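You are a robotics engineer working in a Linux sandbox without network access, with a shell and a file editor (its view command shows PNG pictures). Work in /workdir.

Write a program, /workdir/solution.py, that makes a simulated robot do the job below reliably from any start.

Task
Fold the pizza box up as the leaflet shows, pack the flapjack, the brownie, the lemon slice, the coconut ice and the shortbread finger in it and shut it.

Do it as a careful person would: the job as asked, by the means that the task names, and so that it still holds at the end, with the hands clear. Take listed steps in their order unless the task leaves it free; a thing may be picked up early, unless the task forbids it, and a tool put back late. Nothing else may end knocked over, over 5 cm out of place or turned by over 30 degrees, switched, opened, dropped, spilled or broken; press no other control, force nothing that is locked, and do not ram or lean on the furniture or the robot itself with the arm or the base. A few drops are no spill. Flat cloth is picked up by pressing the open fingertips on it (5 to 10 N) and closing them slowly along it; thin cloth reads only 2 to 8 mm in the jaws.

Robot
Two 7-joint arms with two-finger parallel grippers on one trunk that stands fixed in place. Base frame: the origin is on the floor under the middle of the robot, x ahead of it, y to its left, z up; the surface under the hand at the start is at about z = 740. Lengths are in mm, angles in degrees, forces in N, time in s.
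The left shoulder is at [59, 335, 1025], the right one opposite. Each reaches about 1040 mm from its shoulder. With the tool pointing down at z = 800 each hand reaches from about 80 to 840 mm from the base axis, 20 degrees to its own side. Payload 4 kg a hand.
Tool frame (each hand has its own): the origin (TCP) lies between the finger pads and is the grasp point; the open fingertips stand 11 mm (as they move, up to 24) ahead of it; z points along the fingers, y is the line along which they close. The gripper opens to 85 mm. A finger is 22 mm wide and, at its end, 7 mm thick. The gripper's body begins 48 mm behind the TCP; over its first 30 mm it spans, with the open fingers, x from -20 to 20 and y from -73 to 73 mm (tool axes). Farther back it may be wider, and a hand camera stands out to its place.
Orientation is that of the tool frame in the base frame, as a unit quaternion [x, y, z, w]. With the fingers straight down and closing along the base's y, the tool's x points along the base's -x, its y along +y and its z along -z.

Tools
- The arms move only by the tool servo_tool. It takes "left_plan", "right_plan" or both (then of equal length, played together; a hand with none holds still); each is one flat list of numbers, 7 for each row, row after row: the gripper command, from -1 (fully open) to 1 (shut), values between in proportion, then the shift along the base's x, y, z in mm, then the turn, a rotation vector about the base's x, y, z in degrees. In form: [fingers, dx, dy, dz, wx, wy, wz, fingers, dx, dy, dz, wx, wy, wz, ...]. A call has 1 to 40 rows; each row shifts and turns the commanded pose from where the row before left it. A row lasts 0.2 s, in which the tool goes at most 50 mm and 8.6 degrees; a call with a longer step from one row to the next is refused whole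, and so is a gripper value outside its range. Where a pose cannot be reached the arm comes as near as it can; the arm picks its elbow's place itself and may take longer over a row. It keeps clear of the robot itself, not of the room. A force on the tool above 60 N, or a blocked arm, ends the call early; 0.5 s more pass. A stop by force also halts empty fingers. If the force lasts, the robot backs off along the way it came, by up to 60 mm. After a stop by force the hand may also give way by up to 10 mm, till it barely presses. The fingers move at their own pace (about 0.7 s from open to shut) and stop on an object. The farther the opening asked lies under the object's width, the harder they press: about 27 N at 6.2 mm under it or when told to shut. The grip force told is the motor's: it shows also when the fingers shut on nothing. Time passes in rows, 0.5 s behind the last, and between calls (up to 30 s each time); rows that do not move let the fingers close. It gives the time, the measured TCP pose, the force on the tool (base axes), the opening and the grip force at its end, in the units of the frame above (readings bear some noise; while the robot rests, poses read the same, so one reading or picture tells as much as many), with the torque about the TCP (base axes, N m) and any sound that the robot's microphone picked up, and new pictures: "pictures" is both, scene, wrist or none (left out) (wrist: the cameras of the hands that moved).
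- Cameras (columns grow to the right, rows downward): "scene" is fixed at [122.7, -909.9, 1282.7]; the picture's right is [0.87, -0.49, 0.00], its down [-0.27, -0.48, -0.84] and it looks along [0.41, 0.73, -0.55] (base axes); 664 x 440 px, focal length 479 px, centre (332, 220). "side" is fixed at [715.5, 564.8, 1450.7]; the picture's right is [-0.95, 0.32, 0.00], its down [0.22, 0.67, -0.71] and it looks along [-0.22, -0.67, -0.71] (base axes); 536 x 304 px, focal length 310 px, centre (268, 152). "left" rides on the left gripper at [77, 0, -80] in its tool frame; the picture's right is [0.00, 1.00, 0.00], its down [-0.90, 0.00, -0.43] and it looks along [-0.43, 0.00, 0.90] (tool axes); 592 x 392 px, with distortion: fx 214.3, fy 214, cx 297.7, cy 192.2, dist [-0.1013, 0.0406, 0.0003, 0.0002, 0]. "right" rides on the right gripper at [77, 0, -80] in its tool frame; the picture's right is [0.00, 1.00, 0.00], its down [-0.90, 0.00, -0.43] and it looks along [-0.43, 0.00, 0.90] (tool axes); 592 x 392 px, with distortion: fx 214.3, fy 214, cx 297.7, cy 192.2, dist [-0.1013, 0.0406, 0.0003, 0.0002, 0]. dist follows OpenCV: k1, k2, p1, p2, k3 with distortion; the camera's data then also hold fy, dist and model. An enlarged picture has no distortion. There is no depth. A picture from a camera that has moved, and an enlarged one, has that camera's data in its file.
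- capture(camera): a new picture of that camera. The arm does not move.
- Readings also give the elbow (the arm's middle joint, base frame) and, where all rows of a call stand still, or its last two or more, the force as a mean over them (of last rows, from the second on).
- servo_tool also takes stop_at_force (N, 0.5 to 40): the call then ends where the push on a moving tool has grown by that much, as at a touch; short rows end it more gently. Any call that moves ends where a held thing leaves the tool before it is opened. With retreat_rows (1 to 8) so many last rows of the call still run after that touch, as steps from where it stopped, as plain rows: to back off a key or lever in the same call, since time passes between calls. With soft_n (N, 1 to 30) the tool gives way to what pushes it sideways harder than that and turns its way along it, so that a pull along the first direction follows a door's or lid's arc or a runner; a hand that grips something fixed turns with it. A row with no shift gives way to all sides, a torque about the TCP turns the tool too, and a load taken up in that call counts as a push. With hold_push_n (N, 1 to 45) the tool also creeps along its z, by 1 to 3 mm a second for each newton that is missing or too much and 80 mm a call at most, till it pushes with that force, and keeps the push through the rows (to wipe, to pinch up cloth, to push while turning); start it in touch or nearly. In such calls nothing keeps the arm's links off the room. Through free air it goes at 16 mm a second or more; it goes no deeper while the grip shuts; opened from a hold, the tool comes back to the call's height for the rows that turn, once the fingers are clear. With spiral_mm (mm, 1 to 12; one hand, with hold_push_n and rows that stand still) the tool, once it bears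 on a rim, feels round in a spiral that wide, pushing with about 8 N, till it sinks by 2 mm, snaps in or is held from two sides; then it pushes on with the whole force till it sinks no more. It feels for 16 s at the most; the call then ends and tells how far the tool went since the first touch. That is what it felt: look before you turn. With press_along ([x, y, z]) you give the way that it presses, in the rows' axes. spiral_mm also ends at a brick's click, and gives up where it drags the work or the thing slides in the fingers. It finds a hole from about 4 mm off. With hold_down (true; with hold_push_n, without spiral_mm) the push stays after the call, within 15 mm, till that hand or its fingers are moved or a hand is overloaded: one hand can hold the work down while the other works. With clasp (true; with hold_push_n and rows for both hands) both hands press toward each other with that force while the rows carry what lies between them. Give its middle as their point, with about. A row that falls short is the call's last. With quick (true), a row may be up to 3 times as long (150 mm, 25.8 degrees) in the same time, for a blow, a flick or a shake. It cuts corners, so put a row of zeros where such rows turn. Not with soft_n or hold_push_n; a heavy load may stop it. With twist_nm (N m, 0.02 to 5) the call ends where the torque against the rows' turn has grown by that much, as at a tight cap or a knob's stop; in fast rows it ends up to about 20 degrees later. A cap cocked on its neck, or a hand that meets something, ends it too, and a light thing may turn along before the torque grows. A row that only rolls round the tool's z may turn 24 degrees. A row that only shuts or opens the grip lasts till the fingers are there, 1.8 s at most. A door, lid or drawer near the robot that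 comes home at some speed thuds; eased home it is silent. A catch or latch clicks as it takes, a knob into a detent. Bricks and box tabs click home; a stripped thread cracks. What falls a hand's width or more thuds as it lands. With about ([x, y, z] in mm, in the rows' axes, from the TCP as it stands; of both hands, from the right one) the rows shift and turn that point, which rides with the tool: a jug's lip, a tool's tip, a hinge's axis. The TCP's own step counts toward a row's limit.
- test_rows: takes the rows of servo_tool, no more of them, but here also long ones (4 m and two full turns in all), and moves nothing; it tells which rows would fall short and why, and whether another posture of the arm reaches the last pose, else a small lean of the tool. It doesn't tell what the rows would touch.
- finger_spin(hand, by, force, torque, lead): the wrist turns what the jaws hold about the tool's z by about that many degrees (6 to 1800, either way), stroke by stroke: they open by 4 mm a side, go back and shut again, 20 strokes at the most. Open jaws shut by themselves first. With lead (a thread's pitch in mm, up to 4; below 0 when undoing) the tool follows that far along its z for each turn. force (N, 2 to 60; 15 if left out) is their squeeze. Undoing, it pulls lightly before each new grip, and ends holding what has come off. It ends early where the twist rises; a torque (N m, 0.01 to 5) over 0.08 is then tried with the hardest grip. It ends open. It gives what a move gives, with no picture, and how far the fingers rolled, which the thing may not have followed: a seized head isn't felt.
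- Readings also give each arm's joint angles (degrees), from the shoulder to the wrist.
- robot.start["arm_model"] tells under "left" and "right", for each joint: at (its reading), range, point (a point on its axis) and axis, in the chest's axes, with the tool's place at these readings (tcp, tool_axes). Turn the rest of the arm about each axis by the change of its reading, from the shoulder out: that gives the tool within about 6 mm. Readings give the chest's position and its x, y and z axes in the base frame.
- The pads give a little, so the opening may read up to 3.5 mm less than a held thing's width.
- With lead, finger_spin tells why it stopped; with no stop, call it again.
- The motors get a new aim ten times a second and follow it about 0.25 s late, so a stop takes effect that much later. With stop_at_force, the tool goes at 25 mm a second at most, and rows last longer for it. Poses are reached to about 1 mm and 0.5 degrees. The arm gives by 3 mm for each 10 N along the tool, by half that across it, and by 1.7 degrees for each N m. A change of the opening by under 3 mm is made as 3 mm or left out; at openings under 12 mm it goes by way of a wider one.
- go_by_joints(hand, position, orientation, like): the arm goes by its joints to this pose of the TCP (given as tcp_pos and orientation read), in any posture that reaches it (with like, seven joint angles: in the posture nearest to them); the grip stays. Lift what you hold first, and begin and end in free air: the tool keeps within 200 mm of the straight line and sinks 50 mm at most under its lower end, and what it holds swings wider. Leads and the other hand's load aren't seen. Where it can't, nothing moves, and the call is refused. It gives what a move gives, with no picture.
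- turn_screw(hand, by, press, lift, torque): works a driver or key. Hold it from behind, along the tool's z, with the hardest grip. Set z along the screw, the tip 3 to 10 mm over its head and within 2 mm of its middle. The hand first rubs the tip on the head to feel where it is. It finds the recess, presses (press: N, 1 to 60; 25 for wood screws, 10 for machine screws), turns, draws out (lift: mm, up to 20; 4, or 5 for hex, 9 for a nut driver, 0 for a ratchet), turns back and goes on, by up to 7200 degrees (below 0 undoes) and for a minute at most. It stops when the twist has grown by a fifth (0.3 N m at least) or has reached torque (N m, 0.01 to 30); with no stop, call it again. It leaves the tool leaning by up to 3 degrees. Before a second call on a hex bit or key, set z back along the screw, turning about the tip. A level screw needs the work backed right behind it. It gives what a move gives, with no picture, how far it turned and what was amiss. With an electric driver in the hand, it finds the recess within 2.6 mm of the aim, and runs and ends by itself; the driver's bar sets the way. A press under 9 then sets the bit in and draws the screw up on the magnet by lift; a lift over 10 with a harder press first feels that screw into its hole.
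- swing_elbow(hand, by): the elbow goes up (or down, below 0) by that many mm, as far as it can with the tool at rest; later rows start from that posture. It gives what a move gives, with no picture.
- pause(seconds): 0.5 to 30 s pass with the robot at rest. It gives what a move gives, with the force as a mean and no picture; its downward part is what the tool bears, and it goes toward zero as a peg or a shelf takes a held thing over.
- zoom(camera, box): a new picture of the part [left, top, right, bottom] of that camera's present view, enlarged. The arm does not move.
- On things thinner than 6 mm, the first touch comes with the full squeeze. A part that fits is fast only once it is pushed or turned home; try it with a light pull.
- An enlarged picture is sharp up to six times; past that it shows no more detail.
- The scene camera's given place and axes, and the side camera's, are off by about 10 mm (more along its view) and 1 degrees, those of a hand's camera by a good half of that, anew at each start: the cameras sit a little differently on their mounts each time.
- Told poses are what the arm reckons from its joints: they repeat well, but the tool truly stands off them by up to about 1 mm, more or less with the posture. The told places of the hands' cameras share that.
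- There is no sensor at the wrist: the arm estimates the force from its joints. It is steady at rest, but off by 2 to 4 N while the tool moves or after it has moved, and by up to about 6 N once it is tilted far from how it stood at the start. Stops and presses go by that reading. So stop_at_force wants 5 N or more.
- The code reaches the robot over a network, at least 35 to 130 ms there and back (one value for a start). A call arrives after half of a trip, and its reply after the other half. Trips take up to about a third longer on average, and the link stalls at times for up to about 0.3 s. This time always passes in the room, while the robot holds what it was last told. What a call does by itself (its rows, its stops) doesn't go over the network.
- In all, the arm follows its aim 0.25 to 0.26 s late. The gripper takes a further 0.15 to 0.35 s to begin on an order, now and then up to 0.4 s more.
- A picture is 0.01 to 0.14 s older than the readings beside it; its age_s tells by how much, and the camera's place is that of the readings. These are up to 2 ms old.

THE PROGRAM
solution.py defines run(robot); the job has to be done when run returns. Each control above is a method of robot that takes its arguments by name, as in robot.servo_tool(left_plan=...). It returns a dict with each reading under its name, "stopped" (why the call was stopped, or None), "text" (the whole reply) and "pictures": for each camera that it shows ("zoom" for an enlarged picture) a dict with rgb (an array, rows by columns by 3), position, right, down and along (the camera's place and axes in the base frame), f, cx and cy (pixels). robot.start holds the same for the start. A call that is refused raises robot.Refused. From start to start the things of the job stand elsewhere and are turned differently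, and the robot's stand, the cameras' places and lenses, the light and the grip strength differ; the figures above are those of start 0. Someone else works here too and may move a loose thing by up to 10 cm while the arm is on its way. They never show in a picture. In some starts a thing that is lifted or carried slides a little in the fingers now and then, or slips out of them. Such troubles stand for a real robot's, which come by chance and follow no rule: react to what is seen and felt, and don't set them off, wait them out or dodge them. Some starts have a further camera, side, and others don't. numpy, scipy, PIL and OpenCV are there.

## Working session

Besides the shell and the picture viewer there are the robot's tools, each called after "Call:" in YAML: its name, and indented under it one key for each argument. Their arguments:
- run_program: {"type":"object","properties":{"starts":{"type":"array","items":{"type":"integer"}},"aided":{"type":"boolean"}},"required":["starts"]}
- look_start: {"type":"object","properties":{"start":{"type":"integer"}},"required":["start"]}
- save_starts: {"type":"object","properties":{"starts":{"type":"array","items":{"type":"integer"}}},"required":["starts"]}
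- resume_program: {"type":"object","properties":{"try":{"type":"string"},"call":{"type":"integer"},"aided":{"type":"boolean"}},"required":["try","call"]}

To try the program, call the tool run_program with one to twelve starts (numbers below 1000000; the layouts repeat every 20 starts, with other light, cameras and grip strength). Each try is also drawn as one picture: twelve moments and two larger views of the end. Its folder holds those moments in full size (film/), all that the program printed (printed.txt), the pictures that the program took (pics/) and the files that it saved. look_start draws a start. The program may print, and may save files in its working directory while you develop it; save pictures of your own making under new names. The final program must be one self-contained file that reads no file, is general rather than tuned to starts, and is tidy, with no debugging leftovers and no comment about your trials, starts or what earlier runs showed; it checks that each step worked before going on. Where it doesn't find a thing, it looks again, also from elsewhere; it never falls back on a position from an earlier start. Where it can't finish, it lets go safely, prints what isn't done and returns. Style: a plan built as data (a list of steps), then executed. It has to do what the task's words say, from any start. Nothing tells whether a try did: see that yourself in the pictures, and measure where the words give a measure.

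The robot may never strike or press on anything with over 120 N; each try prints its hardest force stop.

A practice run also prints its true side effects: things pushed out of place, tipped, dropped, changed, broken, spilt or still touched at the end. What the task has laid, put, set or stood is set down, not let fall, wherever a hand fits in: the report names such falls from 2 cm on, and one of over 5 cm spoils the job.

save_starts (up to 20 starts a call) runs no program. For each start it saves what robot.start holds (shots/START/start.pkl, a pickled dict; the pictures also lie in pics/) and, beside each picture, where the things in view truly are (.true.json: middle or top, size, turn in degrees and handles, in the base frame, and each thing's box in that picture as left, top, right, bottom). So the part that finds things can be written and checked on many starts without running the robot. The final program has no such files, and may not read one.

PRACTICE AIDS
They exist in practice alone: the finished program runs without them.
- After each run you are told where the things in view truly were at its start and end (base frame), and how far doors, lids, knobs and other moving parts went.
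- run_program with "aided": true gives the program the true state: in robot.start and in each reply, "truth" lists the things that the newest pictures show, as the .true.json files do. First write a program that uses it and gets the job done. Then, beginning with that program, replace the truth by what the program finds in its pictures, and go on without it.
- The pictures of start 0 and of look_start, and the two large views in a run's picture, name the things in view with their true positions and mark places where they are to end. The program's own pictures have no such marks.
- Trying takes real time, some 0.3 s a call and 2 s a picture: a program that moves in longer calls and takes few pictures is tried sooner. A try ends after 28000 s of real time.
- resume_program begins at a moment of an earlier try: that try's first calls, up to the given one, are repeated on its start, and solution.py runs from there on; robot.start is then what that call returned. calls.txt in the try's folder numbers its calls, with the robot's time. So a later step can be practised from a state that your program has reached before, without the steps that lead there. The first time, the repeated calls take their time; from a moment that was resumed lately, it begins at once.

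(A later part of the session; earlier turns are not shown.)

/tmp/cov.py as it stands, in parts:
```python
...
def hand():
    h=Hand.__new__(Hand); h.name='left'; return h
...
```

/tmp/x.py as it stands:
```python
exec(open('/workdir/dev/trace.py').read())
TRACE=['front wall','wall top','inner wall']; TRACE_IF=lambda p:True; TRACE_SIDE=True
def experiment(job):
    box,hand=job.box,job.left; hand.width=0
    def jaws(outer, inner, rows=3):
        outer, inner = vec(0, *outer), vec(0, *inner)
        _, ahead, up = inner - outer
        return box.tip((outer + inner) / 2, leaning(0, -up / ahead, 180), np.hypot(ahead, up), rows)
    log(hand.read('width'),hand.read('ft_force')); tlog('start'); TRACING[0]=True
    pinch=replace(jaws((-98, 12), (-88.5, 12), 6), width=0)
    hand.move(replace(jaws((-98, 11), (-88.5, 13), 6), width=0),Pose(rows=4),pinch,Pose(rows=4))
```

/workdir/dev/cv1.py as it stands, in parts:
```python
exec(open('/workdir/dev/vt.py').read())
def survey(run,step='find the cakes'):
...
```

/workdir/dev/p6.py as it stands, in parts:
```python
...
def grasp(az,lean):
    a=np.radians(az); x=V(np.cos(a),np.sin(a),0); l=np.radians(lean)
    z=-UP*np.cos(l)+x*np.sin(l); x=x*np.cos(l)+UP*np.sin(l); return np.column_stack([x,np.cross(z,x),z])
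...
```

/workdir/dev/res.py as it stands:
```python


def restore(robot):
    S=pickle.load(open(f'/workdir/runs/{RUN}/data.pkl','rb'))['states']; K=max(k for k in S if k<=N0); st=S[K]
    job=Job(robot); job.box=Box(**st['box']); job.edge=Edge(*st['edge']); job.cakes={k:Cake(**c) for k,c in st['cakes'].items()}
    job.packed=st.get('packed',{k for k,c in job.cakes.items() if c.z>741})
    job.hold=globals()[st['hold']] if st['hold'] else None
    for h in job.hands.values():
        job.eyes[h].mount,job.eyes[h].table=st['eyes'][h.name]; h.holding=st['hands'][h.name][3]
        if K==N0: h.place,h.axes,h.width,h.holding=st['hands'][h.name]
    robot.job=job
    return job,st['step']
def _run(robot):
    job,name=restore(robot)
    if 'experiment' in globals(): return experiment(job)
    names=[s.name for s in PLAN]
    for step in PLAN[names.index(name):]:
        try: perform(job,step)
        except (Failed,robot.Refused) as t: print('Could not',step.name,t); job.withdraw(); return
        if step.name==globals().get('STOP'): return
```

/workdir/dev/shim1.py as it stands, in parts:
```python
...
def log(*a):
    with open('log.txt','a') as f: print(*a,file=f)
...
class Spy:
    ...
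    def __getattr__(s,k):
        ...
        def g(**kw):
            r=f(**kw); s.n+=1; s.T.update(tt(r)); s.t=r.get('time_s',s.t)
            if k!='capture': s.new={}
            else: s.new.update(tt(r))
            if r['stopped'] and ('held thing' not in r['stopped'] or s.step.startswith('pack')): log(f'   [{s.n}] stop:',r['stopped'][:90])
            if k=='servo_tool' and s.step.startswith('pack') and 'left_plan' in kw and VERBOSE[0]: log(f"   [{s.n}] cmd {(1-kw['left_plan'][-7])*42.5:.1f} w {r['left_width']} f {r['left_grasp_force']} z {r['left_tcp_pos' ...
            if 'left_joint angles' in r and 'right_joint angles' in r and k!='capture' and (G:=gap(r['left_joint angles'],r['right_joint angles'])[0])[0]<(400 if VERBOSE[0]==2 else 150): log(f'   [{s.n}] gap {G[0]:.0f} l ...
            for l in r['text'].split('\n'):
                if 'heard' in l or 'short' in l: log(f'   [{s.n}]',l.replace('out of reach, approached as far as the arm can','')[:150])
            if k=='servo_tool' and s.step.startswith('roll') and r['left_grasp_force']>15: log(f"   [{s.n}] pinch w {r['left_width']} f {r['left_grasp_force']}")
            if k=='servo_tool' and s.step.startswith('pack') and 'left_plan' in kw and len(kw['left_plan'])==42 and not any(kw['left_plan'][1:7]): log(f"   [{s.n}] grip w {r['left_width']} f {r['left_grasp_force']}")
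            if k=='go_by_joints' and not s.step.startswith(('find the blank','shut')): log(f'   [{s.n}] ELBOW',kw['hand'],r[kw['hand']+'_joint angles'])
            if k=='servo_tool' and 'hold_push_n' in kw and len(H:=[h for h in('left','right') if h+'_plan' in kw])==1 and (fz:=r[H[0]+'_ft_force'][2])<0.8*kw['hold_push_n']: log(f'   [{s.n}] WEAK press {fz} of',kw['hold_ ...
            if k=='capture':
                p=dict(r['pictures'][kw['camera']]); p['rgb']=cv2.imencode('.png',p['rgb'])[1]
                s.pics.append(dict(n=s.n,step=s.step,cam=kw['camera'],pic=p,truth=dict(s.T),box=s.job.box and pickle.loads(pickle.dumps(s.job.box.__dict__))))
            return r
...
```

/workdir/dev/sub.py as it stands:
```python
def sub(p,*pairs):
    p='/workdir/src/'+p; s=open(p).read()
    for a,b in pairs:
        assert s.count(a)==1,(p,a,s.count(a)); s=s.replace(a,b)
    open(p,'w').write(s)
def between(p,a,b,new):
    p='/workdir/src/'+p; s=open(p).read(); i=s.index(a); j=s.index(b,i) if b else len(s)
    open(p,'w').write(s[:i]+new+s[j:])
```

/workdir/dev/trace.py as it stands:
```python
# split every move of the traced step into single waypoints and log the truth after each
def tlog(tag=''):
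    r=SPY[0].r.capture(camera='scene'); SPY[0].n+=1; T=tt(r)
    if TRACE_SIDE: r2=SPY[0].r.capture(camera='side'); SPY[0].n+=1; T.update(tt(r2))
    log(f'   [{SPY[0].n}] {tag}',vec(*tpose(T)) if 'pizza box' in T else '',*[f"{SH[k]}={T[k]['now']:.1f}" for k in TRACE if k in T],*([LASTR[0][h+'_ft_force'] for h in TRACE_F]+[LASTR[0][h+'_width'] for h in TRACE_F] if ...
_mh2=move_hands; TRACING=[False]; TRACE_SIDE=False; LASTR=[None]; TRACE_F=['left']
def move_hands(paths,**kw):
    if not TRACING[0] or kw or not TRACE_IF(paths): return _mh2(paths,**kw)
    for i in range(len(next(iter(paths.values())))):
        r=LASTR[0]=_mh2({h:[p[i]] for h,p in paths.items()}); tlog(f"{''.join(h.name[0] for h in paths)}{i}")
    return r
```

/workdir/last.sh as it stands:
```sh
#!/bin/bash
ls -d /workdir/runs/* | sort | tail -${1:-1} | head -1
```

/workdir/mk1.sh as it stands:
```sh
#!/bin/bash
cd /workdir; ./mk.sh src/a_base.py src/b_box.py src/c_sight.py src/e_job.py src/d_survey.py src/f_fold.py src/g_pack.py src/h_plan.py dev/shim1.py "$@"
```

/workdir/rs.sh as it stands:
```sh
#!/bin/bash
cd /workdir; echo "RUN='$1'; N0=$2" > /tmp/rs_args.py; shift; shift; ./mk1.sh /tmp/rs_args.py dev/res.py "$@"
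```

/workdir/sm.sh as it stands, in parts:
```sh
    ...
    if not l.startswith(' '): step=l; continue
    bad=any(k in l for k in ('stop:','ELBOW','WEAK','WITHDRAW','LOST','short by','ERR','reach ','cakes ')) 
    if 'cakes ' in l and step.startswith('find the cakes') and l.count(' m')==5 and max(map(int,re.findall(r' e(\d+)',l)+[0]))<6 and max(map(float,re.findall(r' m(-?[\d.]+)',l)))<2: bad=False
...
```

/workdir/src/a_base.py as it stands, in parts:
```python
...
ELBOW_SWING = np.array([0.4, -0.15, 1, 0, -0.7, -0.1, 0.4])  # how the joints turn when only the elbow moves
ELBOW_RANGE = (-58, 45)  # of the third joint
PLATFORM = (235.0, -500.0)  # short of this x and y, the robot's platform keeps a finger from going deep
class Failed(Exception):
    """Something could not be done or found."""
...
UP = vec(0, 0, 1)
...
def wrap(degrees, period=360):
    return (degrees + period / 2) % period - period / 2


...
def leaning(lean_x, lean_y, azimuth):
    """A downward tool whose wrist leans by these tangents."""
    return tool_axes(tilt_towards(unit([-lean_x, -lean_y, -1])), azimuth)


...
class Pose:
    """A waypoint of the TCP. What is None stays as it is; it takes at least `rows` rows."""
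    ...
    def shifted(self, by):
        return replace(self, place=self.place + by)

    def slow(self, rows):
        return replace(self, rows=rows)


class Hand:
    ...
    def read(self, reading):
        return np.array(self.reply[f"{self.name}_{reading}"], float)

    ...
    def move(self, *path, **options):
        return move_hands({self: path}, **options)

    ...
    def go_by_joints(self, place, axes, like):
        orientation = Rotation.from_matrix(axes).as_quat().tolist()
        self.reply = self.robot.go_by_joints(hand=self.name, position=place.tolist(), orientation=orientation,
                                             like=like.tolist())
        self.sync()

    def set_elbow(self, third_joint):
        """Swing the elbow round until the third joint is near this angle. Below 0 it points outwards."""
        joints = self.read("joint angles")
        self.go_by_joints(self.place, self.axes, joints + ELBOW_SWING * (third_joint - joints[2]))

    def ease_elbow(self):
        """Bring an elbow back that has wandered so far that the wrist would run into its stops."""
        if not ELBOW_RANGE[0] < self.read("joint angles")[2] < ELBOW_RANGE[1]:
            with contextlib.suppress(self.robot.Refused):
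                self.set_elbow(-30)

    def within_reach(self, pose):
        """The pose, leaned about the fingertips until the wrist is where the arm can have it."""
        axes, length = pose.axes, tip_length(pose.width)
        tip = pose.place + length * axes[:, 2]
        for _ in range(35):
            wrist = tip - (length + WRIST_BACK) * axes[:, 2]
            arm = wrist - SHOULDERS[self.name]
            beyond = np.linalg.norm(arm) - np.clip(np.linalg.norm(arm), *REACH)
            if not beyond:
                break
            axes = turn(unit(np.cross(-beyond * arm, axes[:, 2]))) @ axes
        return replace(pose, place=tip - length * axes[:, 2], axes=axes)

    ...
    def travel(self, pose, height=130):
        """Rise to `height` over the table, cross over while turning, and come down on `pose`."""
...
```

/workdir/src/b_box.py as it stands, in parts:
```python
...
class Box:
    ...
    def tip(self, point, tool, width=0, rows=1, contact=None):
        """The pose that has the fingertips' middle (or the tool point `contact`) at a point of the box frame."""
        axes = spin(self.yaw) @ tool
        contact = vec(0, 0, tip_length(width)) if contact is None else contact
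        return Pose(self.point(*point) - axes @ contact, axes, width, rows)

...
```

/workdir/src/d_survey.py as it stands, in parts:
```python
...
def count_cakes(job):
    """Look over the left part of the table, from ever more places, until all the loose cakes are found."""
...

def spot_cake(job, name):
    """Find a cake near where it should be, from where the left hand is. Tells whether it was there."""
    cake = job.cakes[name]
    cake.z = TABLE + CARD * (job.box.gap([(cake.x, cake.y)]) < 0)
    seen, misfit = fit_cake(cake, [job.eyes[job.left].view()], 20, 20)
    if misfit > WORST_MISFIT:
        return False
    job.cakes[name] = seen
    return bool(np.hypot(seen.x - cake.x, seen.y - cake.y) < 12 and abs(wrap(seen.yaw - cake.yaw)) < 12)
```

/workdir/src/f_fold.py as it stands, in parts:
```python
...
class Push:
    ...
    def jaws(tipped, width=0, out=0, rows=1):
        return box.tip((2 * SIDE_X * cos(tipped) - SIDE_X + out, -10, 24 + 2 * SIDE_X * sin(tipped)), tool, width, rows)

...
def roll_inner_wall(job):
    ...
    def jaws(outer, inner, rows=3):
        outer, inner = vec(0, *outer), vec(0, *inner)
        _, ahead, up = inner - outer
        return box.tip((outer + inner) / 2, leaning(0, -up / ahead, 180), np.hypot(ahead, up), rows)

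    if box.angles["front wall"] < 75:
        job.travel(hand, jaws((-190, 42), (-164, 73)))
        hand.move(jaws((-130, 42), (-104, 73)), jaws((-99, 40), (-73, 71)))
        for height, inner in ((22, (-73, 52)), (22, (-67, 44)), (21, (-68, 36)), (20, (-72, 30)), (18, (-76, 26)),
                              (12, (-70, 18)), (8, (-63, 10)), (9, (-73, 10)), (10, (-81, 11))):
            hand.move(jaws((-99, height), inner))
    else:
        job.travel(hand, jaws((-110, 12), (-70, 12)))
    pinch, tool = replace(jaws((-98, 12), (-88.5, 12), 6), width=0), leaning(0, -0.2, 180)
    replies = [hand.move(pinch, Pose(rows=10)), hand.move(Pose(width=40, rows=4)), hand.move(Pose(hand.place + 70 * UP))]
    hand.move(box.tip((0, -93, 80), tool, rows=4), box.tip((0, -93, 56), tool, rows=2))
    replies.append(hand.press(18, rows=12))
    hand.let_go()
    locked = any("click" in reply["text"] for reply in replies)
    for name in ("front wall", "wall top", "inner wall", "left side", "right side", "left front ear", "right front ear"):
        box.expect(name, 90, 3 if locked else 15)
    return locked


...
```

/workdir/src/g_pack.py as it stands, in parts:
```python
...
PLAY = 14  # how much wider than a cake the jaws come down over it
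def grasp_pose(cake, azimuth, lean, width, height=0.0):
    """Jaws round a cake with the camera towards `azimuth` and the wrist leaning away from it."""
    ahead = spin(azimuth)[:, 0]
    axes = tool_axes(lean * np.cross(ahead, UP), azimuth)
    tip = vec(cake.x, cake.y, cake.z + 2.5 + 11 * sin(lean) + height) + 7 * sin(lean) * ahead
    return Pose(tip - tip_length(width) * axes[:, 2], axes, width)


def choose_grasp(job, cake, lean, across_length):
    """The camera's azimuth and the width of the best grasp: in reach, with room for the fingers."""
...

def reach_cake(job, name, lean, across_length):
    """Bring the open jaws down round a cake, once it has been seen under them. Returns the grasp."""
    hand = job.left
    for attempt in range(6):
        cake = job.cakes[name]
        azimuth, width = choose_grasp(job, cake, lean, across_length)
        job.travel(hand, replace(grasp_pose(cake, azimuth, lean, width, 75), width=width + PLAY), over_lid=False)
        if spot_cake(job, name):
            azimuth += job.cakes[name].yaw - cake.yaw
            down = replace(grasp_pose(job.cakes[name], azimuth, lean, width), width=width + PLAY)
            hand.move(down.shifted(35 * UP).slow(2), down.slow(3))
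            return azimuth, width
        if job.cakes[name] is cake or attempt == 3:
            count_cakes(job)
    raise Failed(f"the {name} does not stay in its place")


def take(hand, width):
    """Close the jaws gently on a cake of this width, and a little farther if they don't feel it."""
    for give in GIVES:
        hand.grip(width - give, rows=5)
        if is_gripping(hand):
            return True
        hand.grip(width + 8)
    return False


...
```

Call:
resume_program:
  try: "067_start9"
  call: 211
  aided: true

```text
start 9: the program ran to its end; ended at 412 s after 14 calls; force stops 0; side effects: wj box is still touched; wj box front is still touched; wj box inner is still touched; picture: runs/070_start9/film.png
truly, at the start (base frame, mm): pizza box middle [421.0, -173.0, 741.0], turned -168.0 degrees; flapjack middle [320.0, 118.0, 749.0], turned -8.0 degrees; pizza box inside top [421.0, -175.0, 743.0], turned -168.0 degrees; brownie middle [565.0, 41.0, 750.0], turned -113.0 degrees; lemon slice middle [487.0, 129.0, 750.0], turned 140.0 degrees; coconut ice middle [402.0, 112.0, 750.0], turned 44.0 degrees; shortbread finger middle [670.0, 35.0, 748.0], turned 168.0 degrees; pizza box back wall middle [446.0, -291.0, 741.0], turned to -0.0 degrees (shut 90.0, open 0.0); pizza box left back ear middle [559.0, -267.0, 741.0], turned to 0.0 degrees (shut 90.0, open 0.0); pizza box left side middle [534.0, -149.0, 741.0], turned to 0.0 degrees (shut 90.0, open 0.0); pizza box lid middle [470.0, -404.0, 741.0], turned to 0.0 degrees (shut 90.0, open 0.0); pizza box left lid wing middle [574.0, -385.0, 741.0], turned to 0.0 degrees (shut 90.0, open 0.0); pizza box right back ear middle [333.0, -315.0, 741.0], turned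 to 0.0 degrees (shut 90.0, open 0.0); pizza box right side middle [308.0, -197.0, 741.0], turned to 0.0 degrees (shut 90.0, open 0.0); pizza box front wall middle [396.0, -55.0, 741.0], turned to -0.0 degrees (shut 90.0, open 0.0); pizza box right lid wing middle [367.0, -429.0, 741.0], turned to 0.0 degrees (shut 90.0, open 0.0)
truly, at the end (base frame, mm): pizza box middle [323.0, -312.0, 741.0], turned -180.0 degrees; flapjack middle [320.0, 118.0, 749.0], turned -8.0 degrees; pizza box inside top [323.0, -313.0, 743.0], turned -180.0 degrees; brownie middle [565.0, 41.0, 750.0], turned -113.0 degrees; lemon slice middle [487.0, 129.0, 750.0], turned 140.0 degrees; coconut ice middle [402.0, 112.0, 750.0], turned 44.0 degrees; shortbread finger middle [670.0, 35.0, 748.0], turned 168.0 degrees; pizza box inner wall middle [323.0, -221.0, 768.0], turned to 108.5 degrees (shut 90.0, open 0.0); pizza box front wall middle [323.0, -215.0, 766.0], turned to 89.9 degrees (shut 90.0, open 0.0); pizza box wall top middle [323.0, -218.0, 791.0], turned to 71.6 degrees (shut 90.0, open 0.0); pizza box left front ear middle [385.0, -218.0, 765.0], turned to 89.6 degrees (shut 90.0, open 0.0); pizza box right front ear middle [260.0, -219.0, 765.0], turned to 89.6 degrees (shut 90.0, open 0.0); pizza box left back ear middle [389.0, -409.0, 765.0], turned to 80.9 degrees (shut 90.0, open 0.0); pizza box back wall middle [324.0, -432.0, 741.0], turned to 0.0 degrees (shut 90.0, open 0.0); pizza box right back ear middle [259.0, -410.0, 765.0], turned to 81.3 degrees (shut 90.0, open 0.0); pizza box left side middle [415.0, -311.0, 766.0], turned to 90.3 degrees (shut 90.0, open 0.0)
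truly, parts that move: pizza box back wall turns from 90 (shut) to 0 (open) degrees: -0 at the start, -0 to -0 on the way, 0 at the end; pizza box left back ear turns from 90 (shut) to 0 (open) degrees: 0 at the start, 0 to 81 on the way, 80.9 at the end; pizza box left side turns from 90 (shut) to 0 (open) degrees: 0 at the start, 0 to 90.4 on the way, 90.3 at the end; pizza box lid turns from 90 (shut) to 0 (open) degrees: 0 at the start, 0 to 0 on the way, -0 at the end; pizza box left lid wing turns from 90 (shut) to 0 (open) degrees: 0 at the start, 0 to 0 on the way, 0 at the end; pizza box right back ear turns from 90 (shut) to 0 (open) degrees: 0 at the start, 0 to 81.3 on the way, 81.3 at the end; pizza box right side turns from 90 (shut) to 0 (open) degrees: 0 at the start, 0 to 90.4 on the way, 90.3 at the end; pizza box front wall turns from 90 (shut) to 0 (open) degrees: -0 at the start, -0 to 91.3 on the way, 89.9 at the end
```

```bash
cd /workdir; grep -v gap $(./last.sh)/log.txt | cut -c1-170
```

```text
22.3 [ 3.2 -9.2 -2.7]
   [213] start [ 323.  -313.   180.5    0. ] FW=88.7 WT=92.4 IW=68.3
   [216] l0 [ 323.  -312.   180.4    0. ] FW=89.1 WT=71.3 IW=101.0 [2.7, -15.2, -2.6] 15.1
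   [219] l1 [ 323.  -312.   180.4    0. ] FW=89.1 WT=71.3 IW=101.0 [2.6, -14.9, -2.5] 15.1
   [222] l2 [ 323.  -312.   180.4    0. ] FW=89.9 WT=71.6 IW=108.5 [0.7, -5.6, 0.8] 9.5
   [225] l3 [ 323.  -312.   180.4    0. ] FW=89.9 WT=71.6 IW=108.5 [0.7, -5.7, 0.2] 9.2
end 225 411.8 real 23
```

```bash
cd /workdir; cat > /tmp/e.py <<'E'
import sys; sys.path.insert(0,'/workdir/dev')
from sub import *
between('f_fold.py','    pinch, tool = replace(jaws','    hand.move(box.tip((0, -93, 80)','''    pinch, rocked = (replace(jaws((-98, 12 - rise), (-88.5, 12 + rise), 6), width=0) for rise in (0, 1))
    replies = [hand.move(pinch, Pose(rows=10))]
    if hand.read("width") > 14:  # the tabs have caught on the base
        replies.append(hand.move(rocked, Pose(rows=4), pinch, Pose(rows=10)))
    replies += [hand.move(Pose(width=40, rows=4)), hand.move(Pose(hand.place + 70 * UP))]
    tool = leaning(0, -0.2, 180)
''')
sub('a_base.py',('ELBOW_RANGE = (-58, 45)','ELBOW_RANGE = (-50, 45)'))
E
python /tmp/e.py; grep -n '^[a-z]' runs/067_start9/log.txt | sed -n 15,22p; ./rs.sh 067_start9 265
```

```text
70:bring the lid's wing over the edge @239
71:press the back ears home @244
75:raise the back wall @259
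77:fold the left wing @265
96:end 302 591.7 real 988
```

Call:
resume_program:
  try: "067_start9"
  call: 265
  aided: true

```text
start 9: the program ran to its end; ended at 747 s after 128 calls; force stops 0; side effects: none; picture: runs/071_start9/film.png
truly, at the start (base frame, mm): pizza box middle [421.0, -173.0, 741.0], turned -168.0 degrees; flapjack middle [320.0, 118.0, 749.0], turned -8.0 degrees; pizza box inside top [421.0, -175.0, 743.0], turned -168.0 degrees; brownie middle [565.0, 41.0, 750.0], turned -113.0 degrees; lemon slice middle [487.0, 129.0, 750.0], turned 140.0 degrees; coconut ice middle [402.0, 112.0, 750.0], turned 44.0 degrees; shortbread finger middle [670.0, 35.0, 748.0], turned 168.0 degrees; pizza box back wall middle [446.0, -291.0, 741.0], turned to -0.0 degrees (shut 90.0, open 0.0); pizza box left back ear middle [559.0, -267.0, 741.0], turned to 0.0 degrees (shut 90.0, open 0.0); pizza box left side middle [534.0, -149.0, 741.0], turned to 0.0 degrees (shut 90.0, open 0.0); pizza box lid middle [470.0, -404.0, 741.0], turned to 0.0 degrees (shut 90.0, open 0.0); pizza box left lid wing middle [574.0, -385.0, 741.0], turned to 0.0 degrees (shut 90.0, open 0.0); pizza box right back ear middle [333.0, -315.0, 741.0], turned to 0.0 degrees (shut 90.0, open 0.0); pizza box right side middle [308.0, -197.0, 741.0], turned to 0.0 degrees (shut 90.0, open 0.0); pizza box front wall middle [396.0, -55.0, 741.0], turned to -0.0 degrees (shut 90.0, open 0.0); pizza box right lid wing middle [367.0, -429.0, 741.0], turned to 0.0 degrees (shut 90.0, open 0.0)
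truly, at the end (base frame, mm): pizza box middle [435.0, -201.0, 741.0], turned -179.0 degrees; flapjack middle [320.0, 118.0, 749.0], turned -8.0 degrees; pizza box inside top [435.0, -203.0, 743.0], turned -179.0 degrees; brownie middle [565.0, 41.0, 750.0], turned -113.0 degrees; lemon slice middle [487.0, 129.0, 750.0], turned 140.0 degrees; coconut ice middle [402.0, 112.0, 750.0], turned 44.0 degrees; shortbread finger middle [670.0, 35.0, 748.0], turned 168.0 degrees; pizza box lid flap middle [439.0, -508.0, 829.0], turned to 102.8 degrees (shut 90.0, open 0.0); pizza box wall top middle [434.0, -107.0, 790.0], turned to 81.2 degrees (shut 90.0, open 0.0); pizza box right lid wing middle [340.0, -430.0, 801.0], turned to 54.7 degrees (shut 90.0, open 0.0); pizza box lid middle [438.0, -430.0, 785.0], turned to -2.3 degrees (shut 90.0, open 0.0); pizza box left lid wing middle [536.0, -428.0, 801.0], turned to 55.0 degrees (shut 90.0, open 0.0); pizza box front wall middle [434.0, -104.0, 766.0], turned to 89.5 degrees (shut 90.0, open 0.0); pizza box inner wall middle [434.0, -111.0, 767.0], turned to 97.8 degrees (shut 90.0, open 0.0); pizza box right back ear middle [371.0, -292.0, 766.0], turned to 97.1 degrees (shut 90.0, open 0.0); pizza box left front ear middle [497.0, -107.0, 766.0], turned to 89.6 degrees (shut 90.0, open 0.0)
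truly, parts that move: pizza box back wall turns from 90 (shut) to 0 (open) degrees: -0 at the start, -0 to 22.9 on the way, 19.6 at the end; pizza box left back ear turns from 90 (shut) to 0 (open) degrees: 0 at the start, 0 to 163.2 on the way, 95.9 at the end; pizza box left side turns from 90 (shut) to 0 (open) degrees: 0 at the start, 0 to 90.4 on the way, 89.1 at the end; pizza box lid turns from 90 (shut) to 0 (open) degrees: 0 at the start, -3.1 to 10.5 on the way, -2.3 at the end; pizza box left lid wing turns from 90 (shut) to 0 (open) degrees: 0 at the start, 0 to 101.8 on the way, 55 at the end; pizza box right back ear turns from 90 (shut) to 0 (open) degrees: 0 at the start, 0 to 165.7 on the way, 97.1 at the end; pizza box right side turns from 90 (shut) to 0 (open) degrees: 0 at the start, 0 to 90.3 on the way, 89 at the end; pizza box front wall turns from 90 (shut) to 0 (open) degrees: -0 at the start, -0 to 90.5 on the way, 89.5 at the end
The left hand could not withdraw: the left hand fell short of its goal.
The left hand could not withdraw: the left hand fell short of its goal.
The left hand could not withdraw: the left hand fell short of its goal.
The left hand could not withdraw: the left hand fell short of its goal.
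The left hand could not withdraw: the left hand fell short of its goal.
The left hand could not withdraw: the left hand fell short of its goal.
The left hand could not withdraw: the left hand fell short of its goal.
The left hand could not withdraw: the left hand fell short of its goal.
The left hand could not withdraw: the left hand fell short of its goal.
The left hand could not withdraw: the left hand fell short of its goal.
Could not pack the flapjack the left hand fell short of its goal
```

```bash
cd /workdir; grep -v gap $(./last.sh)/log.txt | cut -c1-150
```

```text
fold the left wing @265 j3 -71 -35
   [269] ELBOW left [35.8, 31.5, -39.1, 81.7, -163.6, -60.3, 104.5]
   [277] left hand : row 1 (row 1: joint 7 at its end (1 is at the shoulder); short by 0.0 mm and 0.0 degrees)
   [277] WEAK press 1.0 of 30
   [278] left hand : row 1 (row 1: joint 7 at its end (1 is at the shoulder); short by 0.0 mm and 0.0 degrees)
   [278] WEAK press 0.9 of 30
   [279] left hand : row 1 (row 1: joint 7 at its end (1 is at the shoulder); short by 0.0 mm and 0.0 degrees)
   [279] WEAK press 0.7 of 30
   WITHDRAW the left hand finds nothing to press on
   [282] off left 13/1 [ 45.  73. -96.  47. -96. -65. 175.] [  2.3   3.6 -11.1]
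   [283] off left 15/1 [  23.   56.  -93.   79. -119.  -85.   74.] [ 0.4 -0.3  1.4]
   [286] ELBOW left [24.0, 42.3, -68.3, 81.3, -140.0, -68.2, 87.0]
   [288] box 325,-317/180.2 d=[ 1. -3. -1.] q=426/0.99  BW=23(23) LW=17(19)
   [293] left hand : row 4 (row 4: joint 7 at its end (1 is at the shoulder); short by 4.0 mm and 0.0 degrees)
   [294] WEAK press 10.1 of 30
   [297] box 324,-319/180.3 d=[-0. -2.  0.] q=208/1.00  B=21
   [304] box 325,-320/180.2 d=[ 0. -0. -0.] q=211/1.00  LW=55(55)
fold the right wing @304 j3 -86 -30
   [311] box 324,-321/180.8 d=[-1. -1.  1.] q=205/1.00  RW=59(55)
raise the lid's flap @311 j3 -86 -32
   [318] box 323,-321/181.0 d=[-1. -0.  0.] q=203/1.00  FL=48(50)
fold the lid's flap over @318 j3 -86 -32
   [325] box 324,-322/181.0 d=[ 0. -1. -0.] q=199/1.00  FL=102(103)
slide the box back onto the table @325 j3 -86 -32
   [330] ELBOW left [36.2, 32.8, -40.8, 80.3, -161.5, -61.3, 102.3]
   [332] box 326,-306/180.4 d=[ 2. 15. -1.] q=451/0.99  BW=17
   [344] ELBOW left [17.0, 28.7, -36.7, 85.1, -171.3, -60.7, 127.3]
pack the flapjack @346 j3 -36 -41
   [347] left hand : row 16 (row 16: joint 6, 7 at its end (1 is at the shoulder); short by 4.0 mm and 3.0 degrees)
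   WITHDRAW the left hand fell short of its goal
   [348] left hand : row 2 (row 2: joint 6, 7 at its end (1 is at the shoulder); short by 30.0 mm and 0.0 degrees)
   [350] left hand : row 1 (row 1: joint 6, 7 at its end (1 is at the shoulder); short by 12.0 mm and 0.0 degrees)
   [353] ELBOW left [2.5, 41.6, -70.6, 84.5, -144.7, -68.1, 106.2]
   [356] left hand : row 16 (row 16: joint 6, 7 at its end (1 is at the shoulder); short by 4.0 mm and 3.0 degrees)
   WITHDRAW the left hand fell short of its goal
   [357] left hand : row 2 (row 2: joint 6, 7 at its end (1 is at the shoulder); short by 30.0 mm and 0.0 degrees)
   [359] left hand : row 1 (row 1: joint 6, 7 at its end (1 is at the shoulder); short by 12.0 mm and 0.0 degrees)
   [362] ELBOW left [2.5, 41.6, -70.4, 84.5, -144.8, -68.0, 106.3]
   [365] left hand : row 16 (row 16: joint 6, 7 at its end (1 is at the shoulder); short by 4.0 mm and 3.0 degrees)
   WITHDRAW the left hand fell short of its goal
   [366] left hand : row 2 (row 2: joint 6, 7 at its end (1 is at the shoulder); short by 30.0 mm and 0.0 degrees)
   [368] left hand : row 1 (row 1: joint 6, 7 at its end (1 is at the shoulder); short by 12.0 mm and 0.0 degrees)
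   [371] ELBOW left [2.7, 41.4, -70.2, 84.4, -144.9, -68.0, 106.0]
   [374] left hand : row 16 (row 16: joint 6, 7 at its end (1 is at the shoulder); short by 4.0 mm and 3.0 degrees)
   WITHDRAW the left hand fell short of its goal
   [375] left hand : row 2 (row 2: joint 6, 7 at its end (1 is at the shoulder); short by 30.0 mm and 0.0 degrees)
   [377] left hand : row 1 (row 1: joint 6, 7 at its end (1 is at the shoulder); short by 12.0 mm and 0.0 degrees)
   [380] ELBOW left [2.5, 41.2, -70.3, 84.8, -144.7, -67.7, 106.0]
   [383] left hand : row 16 (row 16: joint 6, 7 at its end (1 is at the shoulder); short by 4.0 mm and 3.0 degrees)
   WITHDRAW the left hand fell short of its goal
   [384] left hand : row 2 (row 2: joint 6, 7 at its end (1 is at the shoulder); short by 30.0 mm and 0.0 degrees)
   [386] left hand : row 1 (row 1: joint 6, 7 at its end (1 is at the shoulder); short by 12.0 mm and 0.0 degrees)
   [389] ELBOW left [2.7, 41.4, -70.2, 84.4, -145.0, -68.1, 106.3]
   WITHDRAW the left hand fell short of its goal
end 393 747.1 real 298
```

```bash
cd /workdir; cat > /tmp/e.py <<'E'
import sys; sys.path.insert(0,'/workdir/dev')
from sub import *
between('a_base.py','    def set_elbow','    def within_reach','''    def set_elbow(self, third_joint):
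        """Swing the elbow round until the third joint is near this angle. Below 0 it points outwards."""
        joints = self.read("joint angles")
        if joints[5] < 0:  # the wrist has flipped over
            joints[4:] = wrap(joints[4] + 180), -joints[5], wrap(joints[6] + 180)
        self.go_by_joints(self.place, self.axes, joints + ELBOW_SWING * (third_joint - joints[2]))

    def mend_posture(self):
        """Undo a flip of the wrist or a drift of the elbow, with which the arm would run into its stops."""
        joints = self.read("joint angles")
        if joints[5] < 0 or not ELBOW_RANGE[0] < joints[2] < ELBOW_RANGE[1]:
            with contextlib.suppress(self.robot.Refused):
                self.set_elbow(-30)

''')
sub('e_job.py',('ease_elbow','mend_posture'))
E
python /tmp/e.py
python - <<'E'
p='/workdir/dev/shim1.py'; s=open(p).read()
s=s.replace("            r=f(**kw); s.n+=1;","            try: r=f(**kw)\n            except s.Refused as e: log(f'   [{s.n}] REFUSED',k,str(e)[:200]); raise\n            s.n+=1;")
open(p,'w').write(s)
p='/workdir/sm.sh'; s=open(p).read()
s=s.replace("'stop:',","'stop:','REFUSED',")
open(p,'w').write(s)
E
./rs.sh 067_start9 265
```

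```text
(no output)
```

Call:
resume_program:
  try: "067_start9"
  call: 265
  aided: true

```text
start 9: the program ran to its end; ended at 840 s after 179 calls; force stops 0; side effects: none; picture: runs/072_start9/film.png
truly, at the start (base frame, mm): pizza box middle [421.0, -173.0, 741.0], turned -168.0 degrees; flapjack middle [320.0, 118.0, 749.0], turned -8.0 degrees; pizza box inside top [421.0, -175.0, 743.0], turned -168.0 degrees; brownie middle [565.0, 41.0, 750.0], turned -113.0 degrees; lemon slice middle [487.0, 129.0, 750.0], turned 140.0 degrees; coconut ice middle [402.0, 112.0, 750.0], turned 44.0 degrees; shortbread finger middle [670.0, 35.0, 748.0], turned 168.0 degrees; pizza box back wall middle [446.0, -291.0, 741.0], turned to -0.0 degrees (shut 90.0, open 0.0); pizza box left back ear middle [559.0, -267.0, 741.0], turned to 0.0 degrees (shut 90.0, open 0.0); pizza box left side middle [534.0, -149.0, 741.0], turned to 0.0 degrees (shut 90.0, open 0.0); pizza box lid middle [470.0, -404.0, 741.0], turned to 0.0 degrees (shut 90.0, open 0.0); pizza box left lid wing middle [574.0, -385.0, 741.0], turned to 0.0 degrees (shut 90.0, open 0.0); pizza box right back ear middle [333.0, -315.0, 741.0], turned to 0.0 degrees (shut 90.0, open 0.0); pizza box right side middle [308.0, -197.0, 741.0], turned to 0.0 degrees (shut 90.0, open 0.0); pizza box front wall middle [396.0, -55.0, 741.0], turned to -0.0 degrees (shut 90.0, open 0.0); pizza box right lid wing middle [367.0, -429.0, 741.0], turned to 0.0 degrees (shut 90.0, open 0.0)
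truly, at the end (base frame, mm): pizza box middle [456.0, -116.0, 741.0], turned 166.0 degrees; flapjack middle [482.0, -163.0, 752.0], turned 76.0 degrees; pizza box inside top [455.0, -118.0, 743.0], turned 166.0 degrees; pizza box wall top middle [479.0, -26.0, 790.0], turned to 81.4 degrees (shut 90.0, open 0.0); pizza box front wall middle [480.0, -23.0, 766.0], turned to 89.5 degrees (shut 90.0, open 0.0); pizza box inner wall middle [478.0, -29.0, 767.0], turned to 97.7 degrees (shut 90.0, open 0.0); pizza box lid flap middle [476.0, -37.0, 765.0], turned to 102.6 degrees (shut 90.0, open 0.0); pizza box back wall middle [432.0, -210.0, 766.0], turned to 90.7 degrees (shut 90.0, open 0.0); pizza box right back ear middle [371.0, -188.0, 766.0], turned to 97.0 degrees (shut 90.0, open 0.0); pizza box left back ear middle [497.0, -220.0, 766.0], turned to 95.8 degrees (shut 90.0, open 0.0); pizza box lid middle [455.0, -121.0, 787.0], turned to 91.0 degrees (shut 90.0, open 0.0); pizza box right lid wing middle [370.0, -97.0, 768.0], turned to 87.7 degrees (shut 90.0, open 0.0); pizza box right side middle [367.0, -94.0, 766.0], turned to 89.5 degrees (shut 90.0, open 0.0); pizza box left lid wing middle [541.0, -140.0, 768.0], turned to 87.7 degrees (shut 90.0, open 0.0); pizza box left side middle [545.0, -139.0, 766.0], turned to 89.5 degrees (shut 90.0, open 0.0); box leaflet middle [780.0, -328.0, 873.0], turned -94.0 degrees
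truly, parts that move: pizza box back wall turns from 90 (shut) to 0 (open) degrees: -0 at the start, -0 to 90.7 on the way, 90.7 at the end; pizza box left back ear turns from 90 (shut) to 0 (open) degrees: 0 at the start, 0 to 96.4 on the way, 95.8 at the end; pizza box left side turns from 90 (shut) to 0 (open) degrees: 0 at the start, 0 to 89.5 on the way, 89.5 at the end; pizza box lid turns from 90 (shut) to 0 (open) degrees: 0 at the start, -3.1 to 91 on the way, 91 at the end; pizza box left lid wing turns from 90 (shut) to 0 (open) degrees: 0 at the start, 0 to 103.7 on the way, 87.7 at the end; pizza box right back ear turns from 90 (shut) to 0 (open) degrees: 0 at the start, 0 to 97.7 on the way, 97 at the end; pizza box right side turns from 90 (shut) to 0 (open) degrees: 0 at the start, 0 to 89.5 on the way, 89.5 at the end; pizza box front wall turns from 90 (shut) to 0 (open) degrees: -0 at the start, -0 to 90 on the way, 89.5 at the end
```

```bash
cd /workdir; grep -v gap $(./last.sh)/log.txt | cut -c1-190 | head -70
```

```text
fold the left wing @265 j3 -71 -35
   [269] ELBOW left [38.2, 30.3, -34.1, 81.7, 12.5, 59.8, -72.7]
   [277] WEAK press 22.0 of 30
   [279] box 324,-318/180.8 d=[-0. -4. -0.] q=208/1.00  B=20
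   [286] box 325,-319/180.6 d=[ 0. -1. -0.] q=207/1.00  LW=56(56)
fold the right wing @286 j3 -49 -30
   [293] box 325,-320/181.2 d=[ 0. -1.  1.] q=205/1.00  RW=60(56)
raise the lid's flap @293 j3 -49 -29
   [300] box 325,-319/181.1 d=[-0.  0. -0.] q=202/1.00  FL=49(50)
fold the lid's flap over @300 j3 -49 -30
   [307] box 325,-320/181.1 d=[ 0. -1. -0.] q=194/1.00  FL=102(103)
slide the box back onto the table @307 j3 -49 -30
   [313] box 325,-301/180.6 d=[ 0. 19. -0.] q=457/1.00  BW=17(18)
pack the flapjack @326 j3 -36 -40
   [328] flap misfit 0.78 d=[ 0.8  0.5 -0.5] err=[0.3 1. ]
   [330] grip w 32.0 f 1.3
   [338] flap misfit 1.50 d=[-0.2  1.2  1.5] err=[-0.7 -0.8]
pack the brownie @338 j3 -52 -40
   [340] brow misfit 1.22 d=[-1.  0.  0.] err=[-0.2 -0.5]
   [342] grip w 40.9 f 0.1
   [348] grip w 40.0 f 0.1
   [363] cakes br 560,-44 m1.2 e1 co 402,112 m2.0 e0 le 487,130 m1.8 e1 sh 671,35 m1.8 e1
   [365] brow misfit 1.24 d=[-1.8 -0.5  0.2] err=[-0.7  0. ]
   [367] grip w 41.6 f 1.8
   [375] brow misfit 1.77 d=[-0.2 -0.2  0.3] err=[-0.1 -0. ]
pack the lemon slice @375 j3 -48 -40
   [377] lemo misfit 1.61 d=[-0.8  0.   0.2] err=[-0.5  0.5]
   [379] grip w 32.0 f 1.4
   [380] stop: stopped in row 10 (left hand): the held thing left the tool; the commanded pose is now the
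   [388] lemo misfit 1.39 d=[-0.8  0.5 -0.2] err=[-0.9  0.7]
pack the coconut ice @388 j3 -46 -40
   [390] coco misfit 1.32 d=[-0.8  0.2  0. ] err=[-0.7  0. ]
   [392] grip w 41.2 f 0.9
   [400] coco misfit 0.97 d=[ 0.5 -0.2  0.5] err=[0.1 1.1]
pack the shortbread finger @400 j3 -48 -40
   [402] shor misfit 1.46 d=[-1.5  0.  -1. ] err=[-0.5 -0.2]
   [404] grip w 25.9 f 1.7
   [412] shor misfit 1.31 d=[ 0.2 -0.2 -0.2] err=[ 0.3 -0.1]
bring the box between the hands @412 j3 -15 -40
shut the lid @424 j3 -39 -41
   [430] WEAK press 2.9 of 12
   [444] box 458,-116/166.0 d=[3. 5. 0.] q=396/1.00  BW=90(91) LID=86(91)
end 444 839.8 real 462
```

```bash
cd /workdir; cat > /tmp/e.py <<'E'
import sys; sys.path.insert(0,'/workdir/dev')
from sub import *
between('g_pack.py','def reach_cake','def take(','''def reach_cake(job, name, lean, across_length):
    """Bring the open jaws down round a cake, looking on the way whether it is still there. Returns the grasp."""
    hand = job.left
    for attempt in range(6):
        cake = job.cakes[name]
        azimuth, width = choose_grasp(job, cake, lean, across_length)
        job.travel(hand, replace(grasp_pose(cake, azimuth, lean, width, 75), width=width + PLAY), over_lid=False)
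        if spot_cake(job, name):
            azimuth += job.cakes[name].yaw - cake.yaw
            cake = job.cakes[name]
            down = replace(grasp_pose(cake, azimuth, lean, width), width=width + PLAY)
            hand.move(down.shifted(28 * UP).slow(3))
            if spot_cake(job, name, play=5):
                hand.move(down.slow(3))
                return azimuth, width
        if job.cakes[name] is cake or attempt == 3:
            count_cakes(job)
    raise Failed(f"the {name} does not stay in its place")


''')
sub('d_survey.py',('def spot_cake(job, name):','def spot_cake(job, name, play=12):'),('seen.y - cake.y) < 12','seen.y - cake.y) < play'))
E
python /tmp/e.py; echo "STOP='pack the shortbread finger'" > /tmp/x.py; ./rs.sh 072_start9 326 /tmp/x.py
```

```text
(no output)
```

Call:
resume_program:
  try: "072_start9"
  call: 326
  aided: true

```text
start 9: the program ran to its end; ended at 766 s after 84 calls; force stops 0; side effects: none; picture: runs/073_start9/film.png
truly, at the start (base frame, mm): pizza box middle [421.0, -173.0, 741.0], turned -168.0 degrees; flapjack middle [320.0, 118.0, 749.0], turned -8.0 degrees; pizza box inside top [421.0, -175.0, 743.0], turned -168.0 degrees; brownie middle [565.0, 41.0, 750.0], turned -113.0 degrees; lemon slice middle [487.0, 129.0, 750.0], turned 140.0 degrees; coconut ice middle [402.0, 112.0, 750.0], turned 44.0 degrees; shortbread finger middle [670.0, 35.0, 748.0], turned 168.0 degrees; pizza box back wall middle [446.0, -291.0, 741.0], turned to -0.0 degrees (shut 90.0, open 0.0); pizza box left back ear middle [559.0, -267.0, 741.0], turned to 0.0 degrees (shut 90.0, open 0.0); pizza box left side middle [534.0, -149.0, 741.0], turned to 0.0 degrees (shut 90.0, open 0.0); pizza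 box lid middle [470.0, -404.0, 741.0], turned to 0.0 degrees (shut 90.0, open 0.0); pizza box left lid wing middle [574.0, -385.0, 741.0], turned to 0.0 degrees (shut 90.0, open 0.0); pizza box right back ear middle [333.0, -315.0, 741.0], turned to 0.0 degrees (shut 90.0, open 0.0); pizza box right side middle [308.0, -197.0, 741.0], turned to 0.0 degrees (shut 90.0, open 0.0); pizza box front wall middle [396.0, -55.0, 741.0], turned to -0.0 degrees (shut 90.0, open 0.0); pizza box right lid wing middle [367.0, -429.0, 741.0], turned to 0.0 degrees (shut 90.0, open 0.0)
truly, at the end (base frame, mm): pizza box middle [434.0, -201.0, 741.0], turned -179.0 degrees; flapjack middle [469.0, -240.0, 752.0], turned 91.0 degrees; pizza box inside top [434.0, -203.0, 743.0], turned -179.0 degrees; brownie middle [399.0, -254.0, 753.0], turned -89.0 degrees; lemon slice middle [470.0, -167.0, 753.0], turned 91.0 degrees; coconut ice middle [397.0, -148.0, 753.0], turned 1.0 degrees; shortbread finger middle [400.0, -200.0, 751.0], turned -179.0 degrees; pizza box right side middle [342.0, -202.0, 766.0], turned to 89.0 degrees (shut 90.0, open 0.0); pizza box wall top middle [433.0, -107.0, 790.0], turned to 81.1 degrees (shut 90.0, open 0.0); pizza box right back ear middle [369.0, -291.0, 766.0], turned to 97.1 degrees (shut 90.0, open 0.0); pizza box inner wall middle [433.0, -111.0, 767.0], turned to 97.9 degrees (shut 90.0, open 0.0); pizza box front wall middle [433.0, -104.0, 766.0], turned to 89.5 degrees (shut 90.0, open 0.0); pizza box left side middle [525.0, -200.0, 766.0], turned to 89.1 degrees (shut 90.0, open 0.0); pizza box left front ear middle [495.0, -107.0, 766.0], turned to 89.6 degrees (shut 90.0, open 0.0); pizza box back wall middle [435.0, -320.0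, 749.0], turned to 19.1 degrees (shut 90.0, open 0.0); pizza box left back ear middle [499.0, -291.0, 766.0], turned to 95.9 degrees (shut 90.0, open 0.0)
truly, parts that move: pizza box back wall turns from 90 (shut) to 0 (open) degrees: -0 at the start, -0 to 22.8 on the way, 19.1 at the end; pizza box left back ear turns from 90 (shut) to 0 (open) degrees: 0 at the start, 0 to 96.4 on the way, 95.9 at the end; pizza box left side turns from 90 (shut) to 0 (open) degrees: 0 at the start, 0 to 89.1 on the way, 89.1 at the end; pizza box lid turns from 90 (shut) to 0 (open) degrees: 0 at the start, -3.1 to 0 on the way, -2.3 at the end; pizza box left lid wing turns from 90 (shut) to 0 (open) degrees: 0 at the start, 0 to 103.7 on the way, 56.1 at the end; pizza box right back ear turns from 90 (shut) to 0 (open) degrees: 0 at the start, 0 to 97.7 on the way, 97.1 at the end; pizza box right side turns from 90 (shut) to 0 (open) degrees: 0 at the start, 0 to 89 on the way, 89 at the end; pizza box front wall turns from 90 (shut) to 0 (open) degrees: -0 at the start, -0 to 89.6 on the way, 89.5 at the end
```

```bash
cd /workdir; grep -v gap $(./last.sh)/log.txt | cut -c1-190 | head -70
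```

```text
pack the flapjack @326 j3 -36 -40
   [328] flap misfit 0.82 d=[ 0.2  0.2 -0.2] err=[-0.2  0.8]
   [330] flap misfit 0.76 d=[ 0.8  0.  -0.8] err=[0.5 0.8]
   [332] grip w 32.0 f 1.4
   [340] flap misfit 1.53 d=[-1.8  1.8  2. ] err=[-1.3 -0.3]
pack the brownie @340 j3 -51 -40
   [342] brow misfit 1.24 d=[-1.  -0.2 -0.8] err=[-0.2 -0.8]
   [344] brow misfit 4.51 d=[ 12.  -21.    9.3] err=[16.8 48.2]
   [352] cakes br 560,-44 m1.2 e1 co 403,110 m1.7 e2 le 487,130 m1.6 e1 sh 671,35 m1.7 e1
   [354] brow misfit 1.23 d=[-1.8 -0.8  0.5] err=[-0.7 -0.2]
   [356] brow misfit 1.33 d=[-0.2  0.2 -2. ] err=[-1.  0.]
   [358] grip w 41.6 f 1.0
   [366] brow misfit 1.81 d=[-0.2  1.2  1.2] err=[-0.2  0.3]
pack the lemon slice @366 j3 -48 -40
   [368] lemo misfit 1.15 d=[-1.5 -0.2  0.2] err=[-1.2  0.2]
   [370] lemo misfit 1.22 d=[0.  0.2 1. ] err=[-1.2  0.5]
   [372] stop: stopped in row 6 (left hand): the held thing left the tool; the commanded pose is now the 
   [372] grip w 31.7 f 1.6
   [373] grip w 31.7 f 1.0
   [381] lemo misfit 1.46 d=[-0.2 -1.  -0.2] err=[-0.6  0.4]
pack the coconut ice @381 j3 -46 -40
   [383] coco misfit 1.05 d=[-0.2 -0.2  0.2] err=[ 0.8 -1.8]
   [385] coco misfit 0.99 d=[ 0.2  0.  -0.2] err=[ 1.  -1.8]
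   [387] grip w 41.6 f 0.9
   [395] coco misfit 0.94 d=[-0.8  0.   0.5] err=[ 0.  -0.4]
pack the shortbread finger @395 j3 -48 -40
   [397] shor misfit 1.40 d=[-1.8 -0.5  0.8] err=[-1.  -0.2]
   [399] shor misfit 1.48 d=[0.  0.2 0.8] err=[-1.  0.]
   [401] stop: stopped in row 6 (left hand): the held thing left the tool; the commanded pose is now the 
   [401] grip w 27.2 f 5.0
   [402] grip w 25.6 f 1.9
   [410] shor misfit 1.37 d=[ 2.2 -0.2 -0.2] err=[ 0.3 -0. ]
end 410 765.8 real 161
```

```bash
cd /workdir; ./mk1.sh
```

```text
(no output)
```

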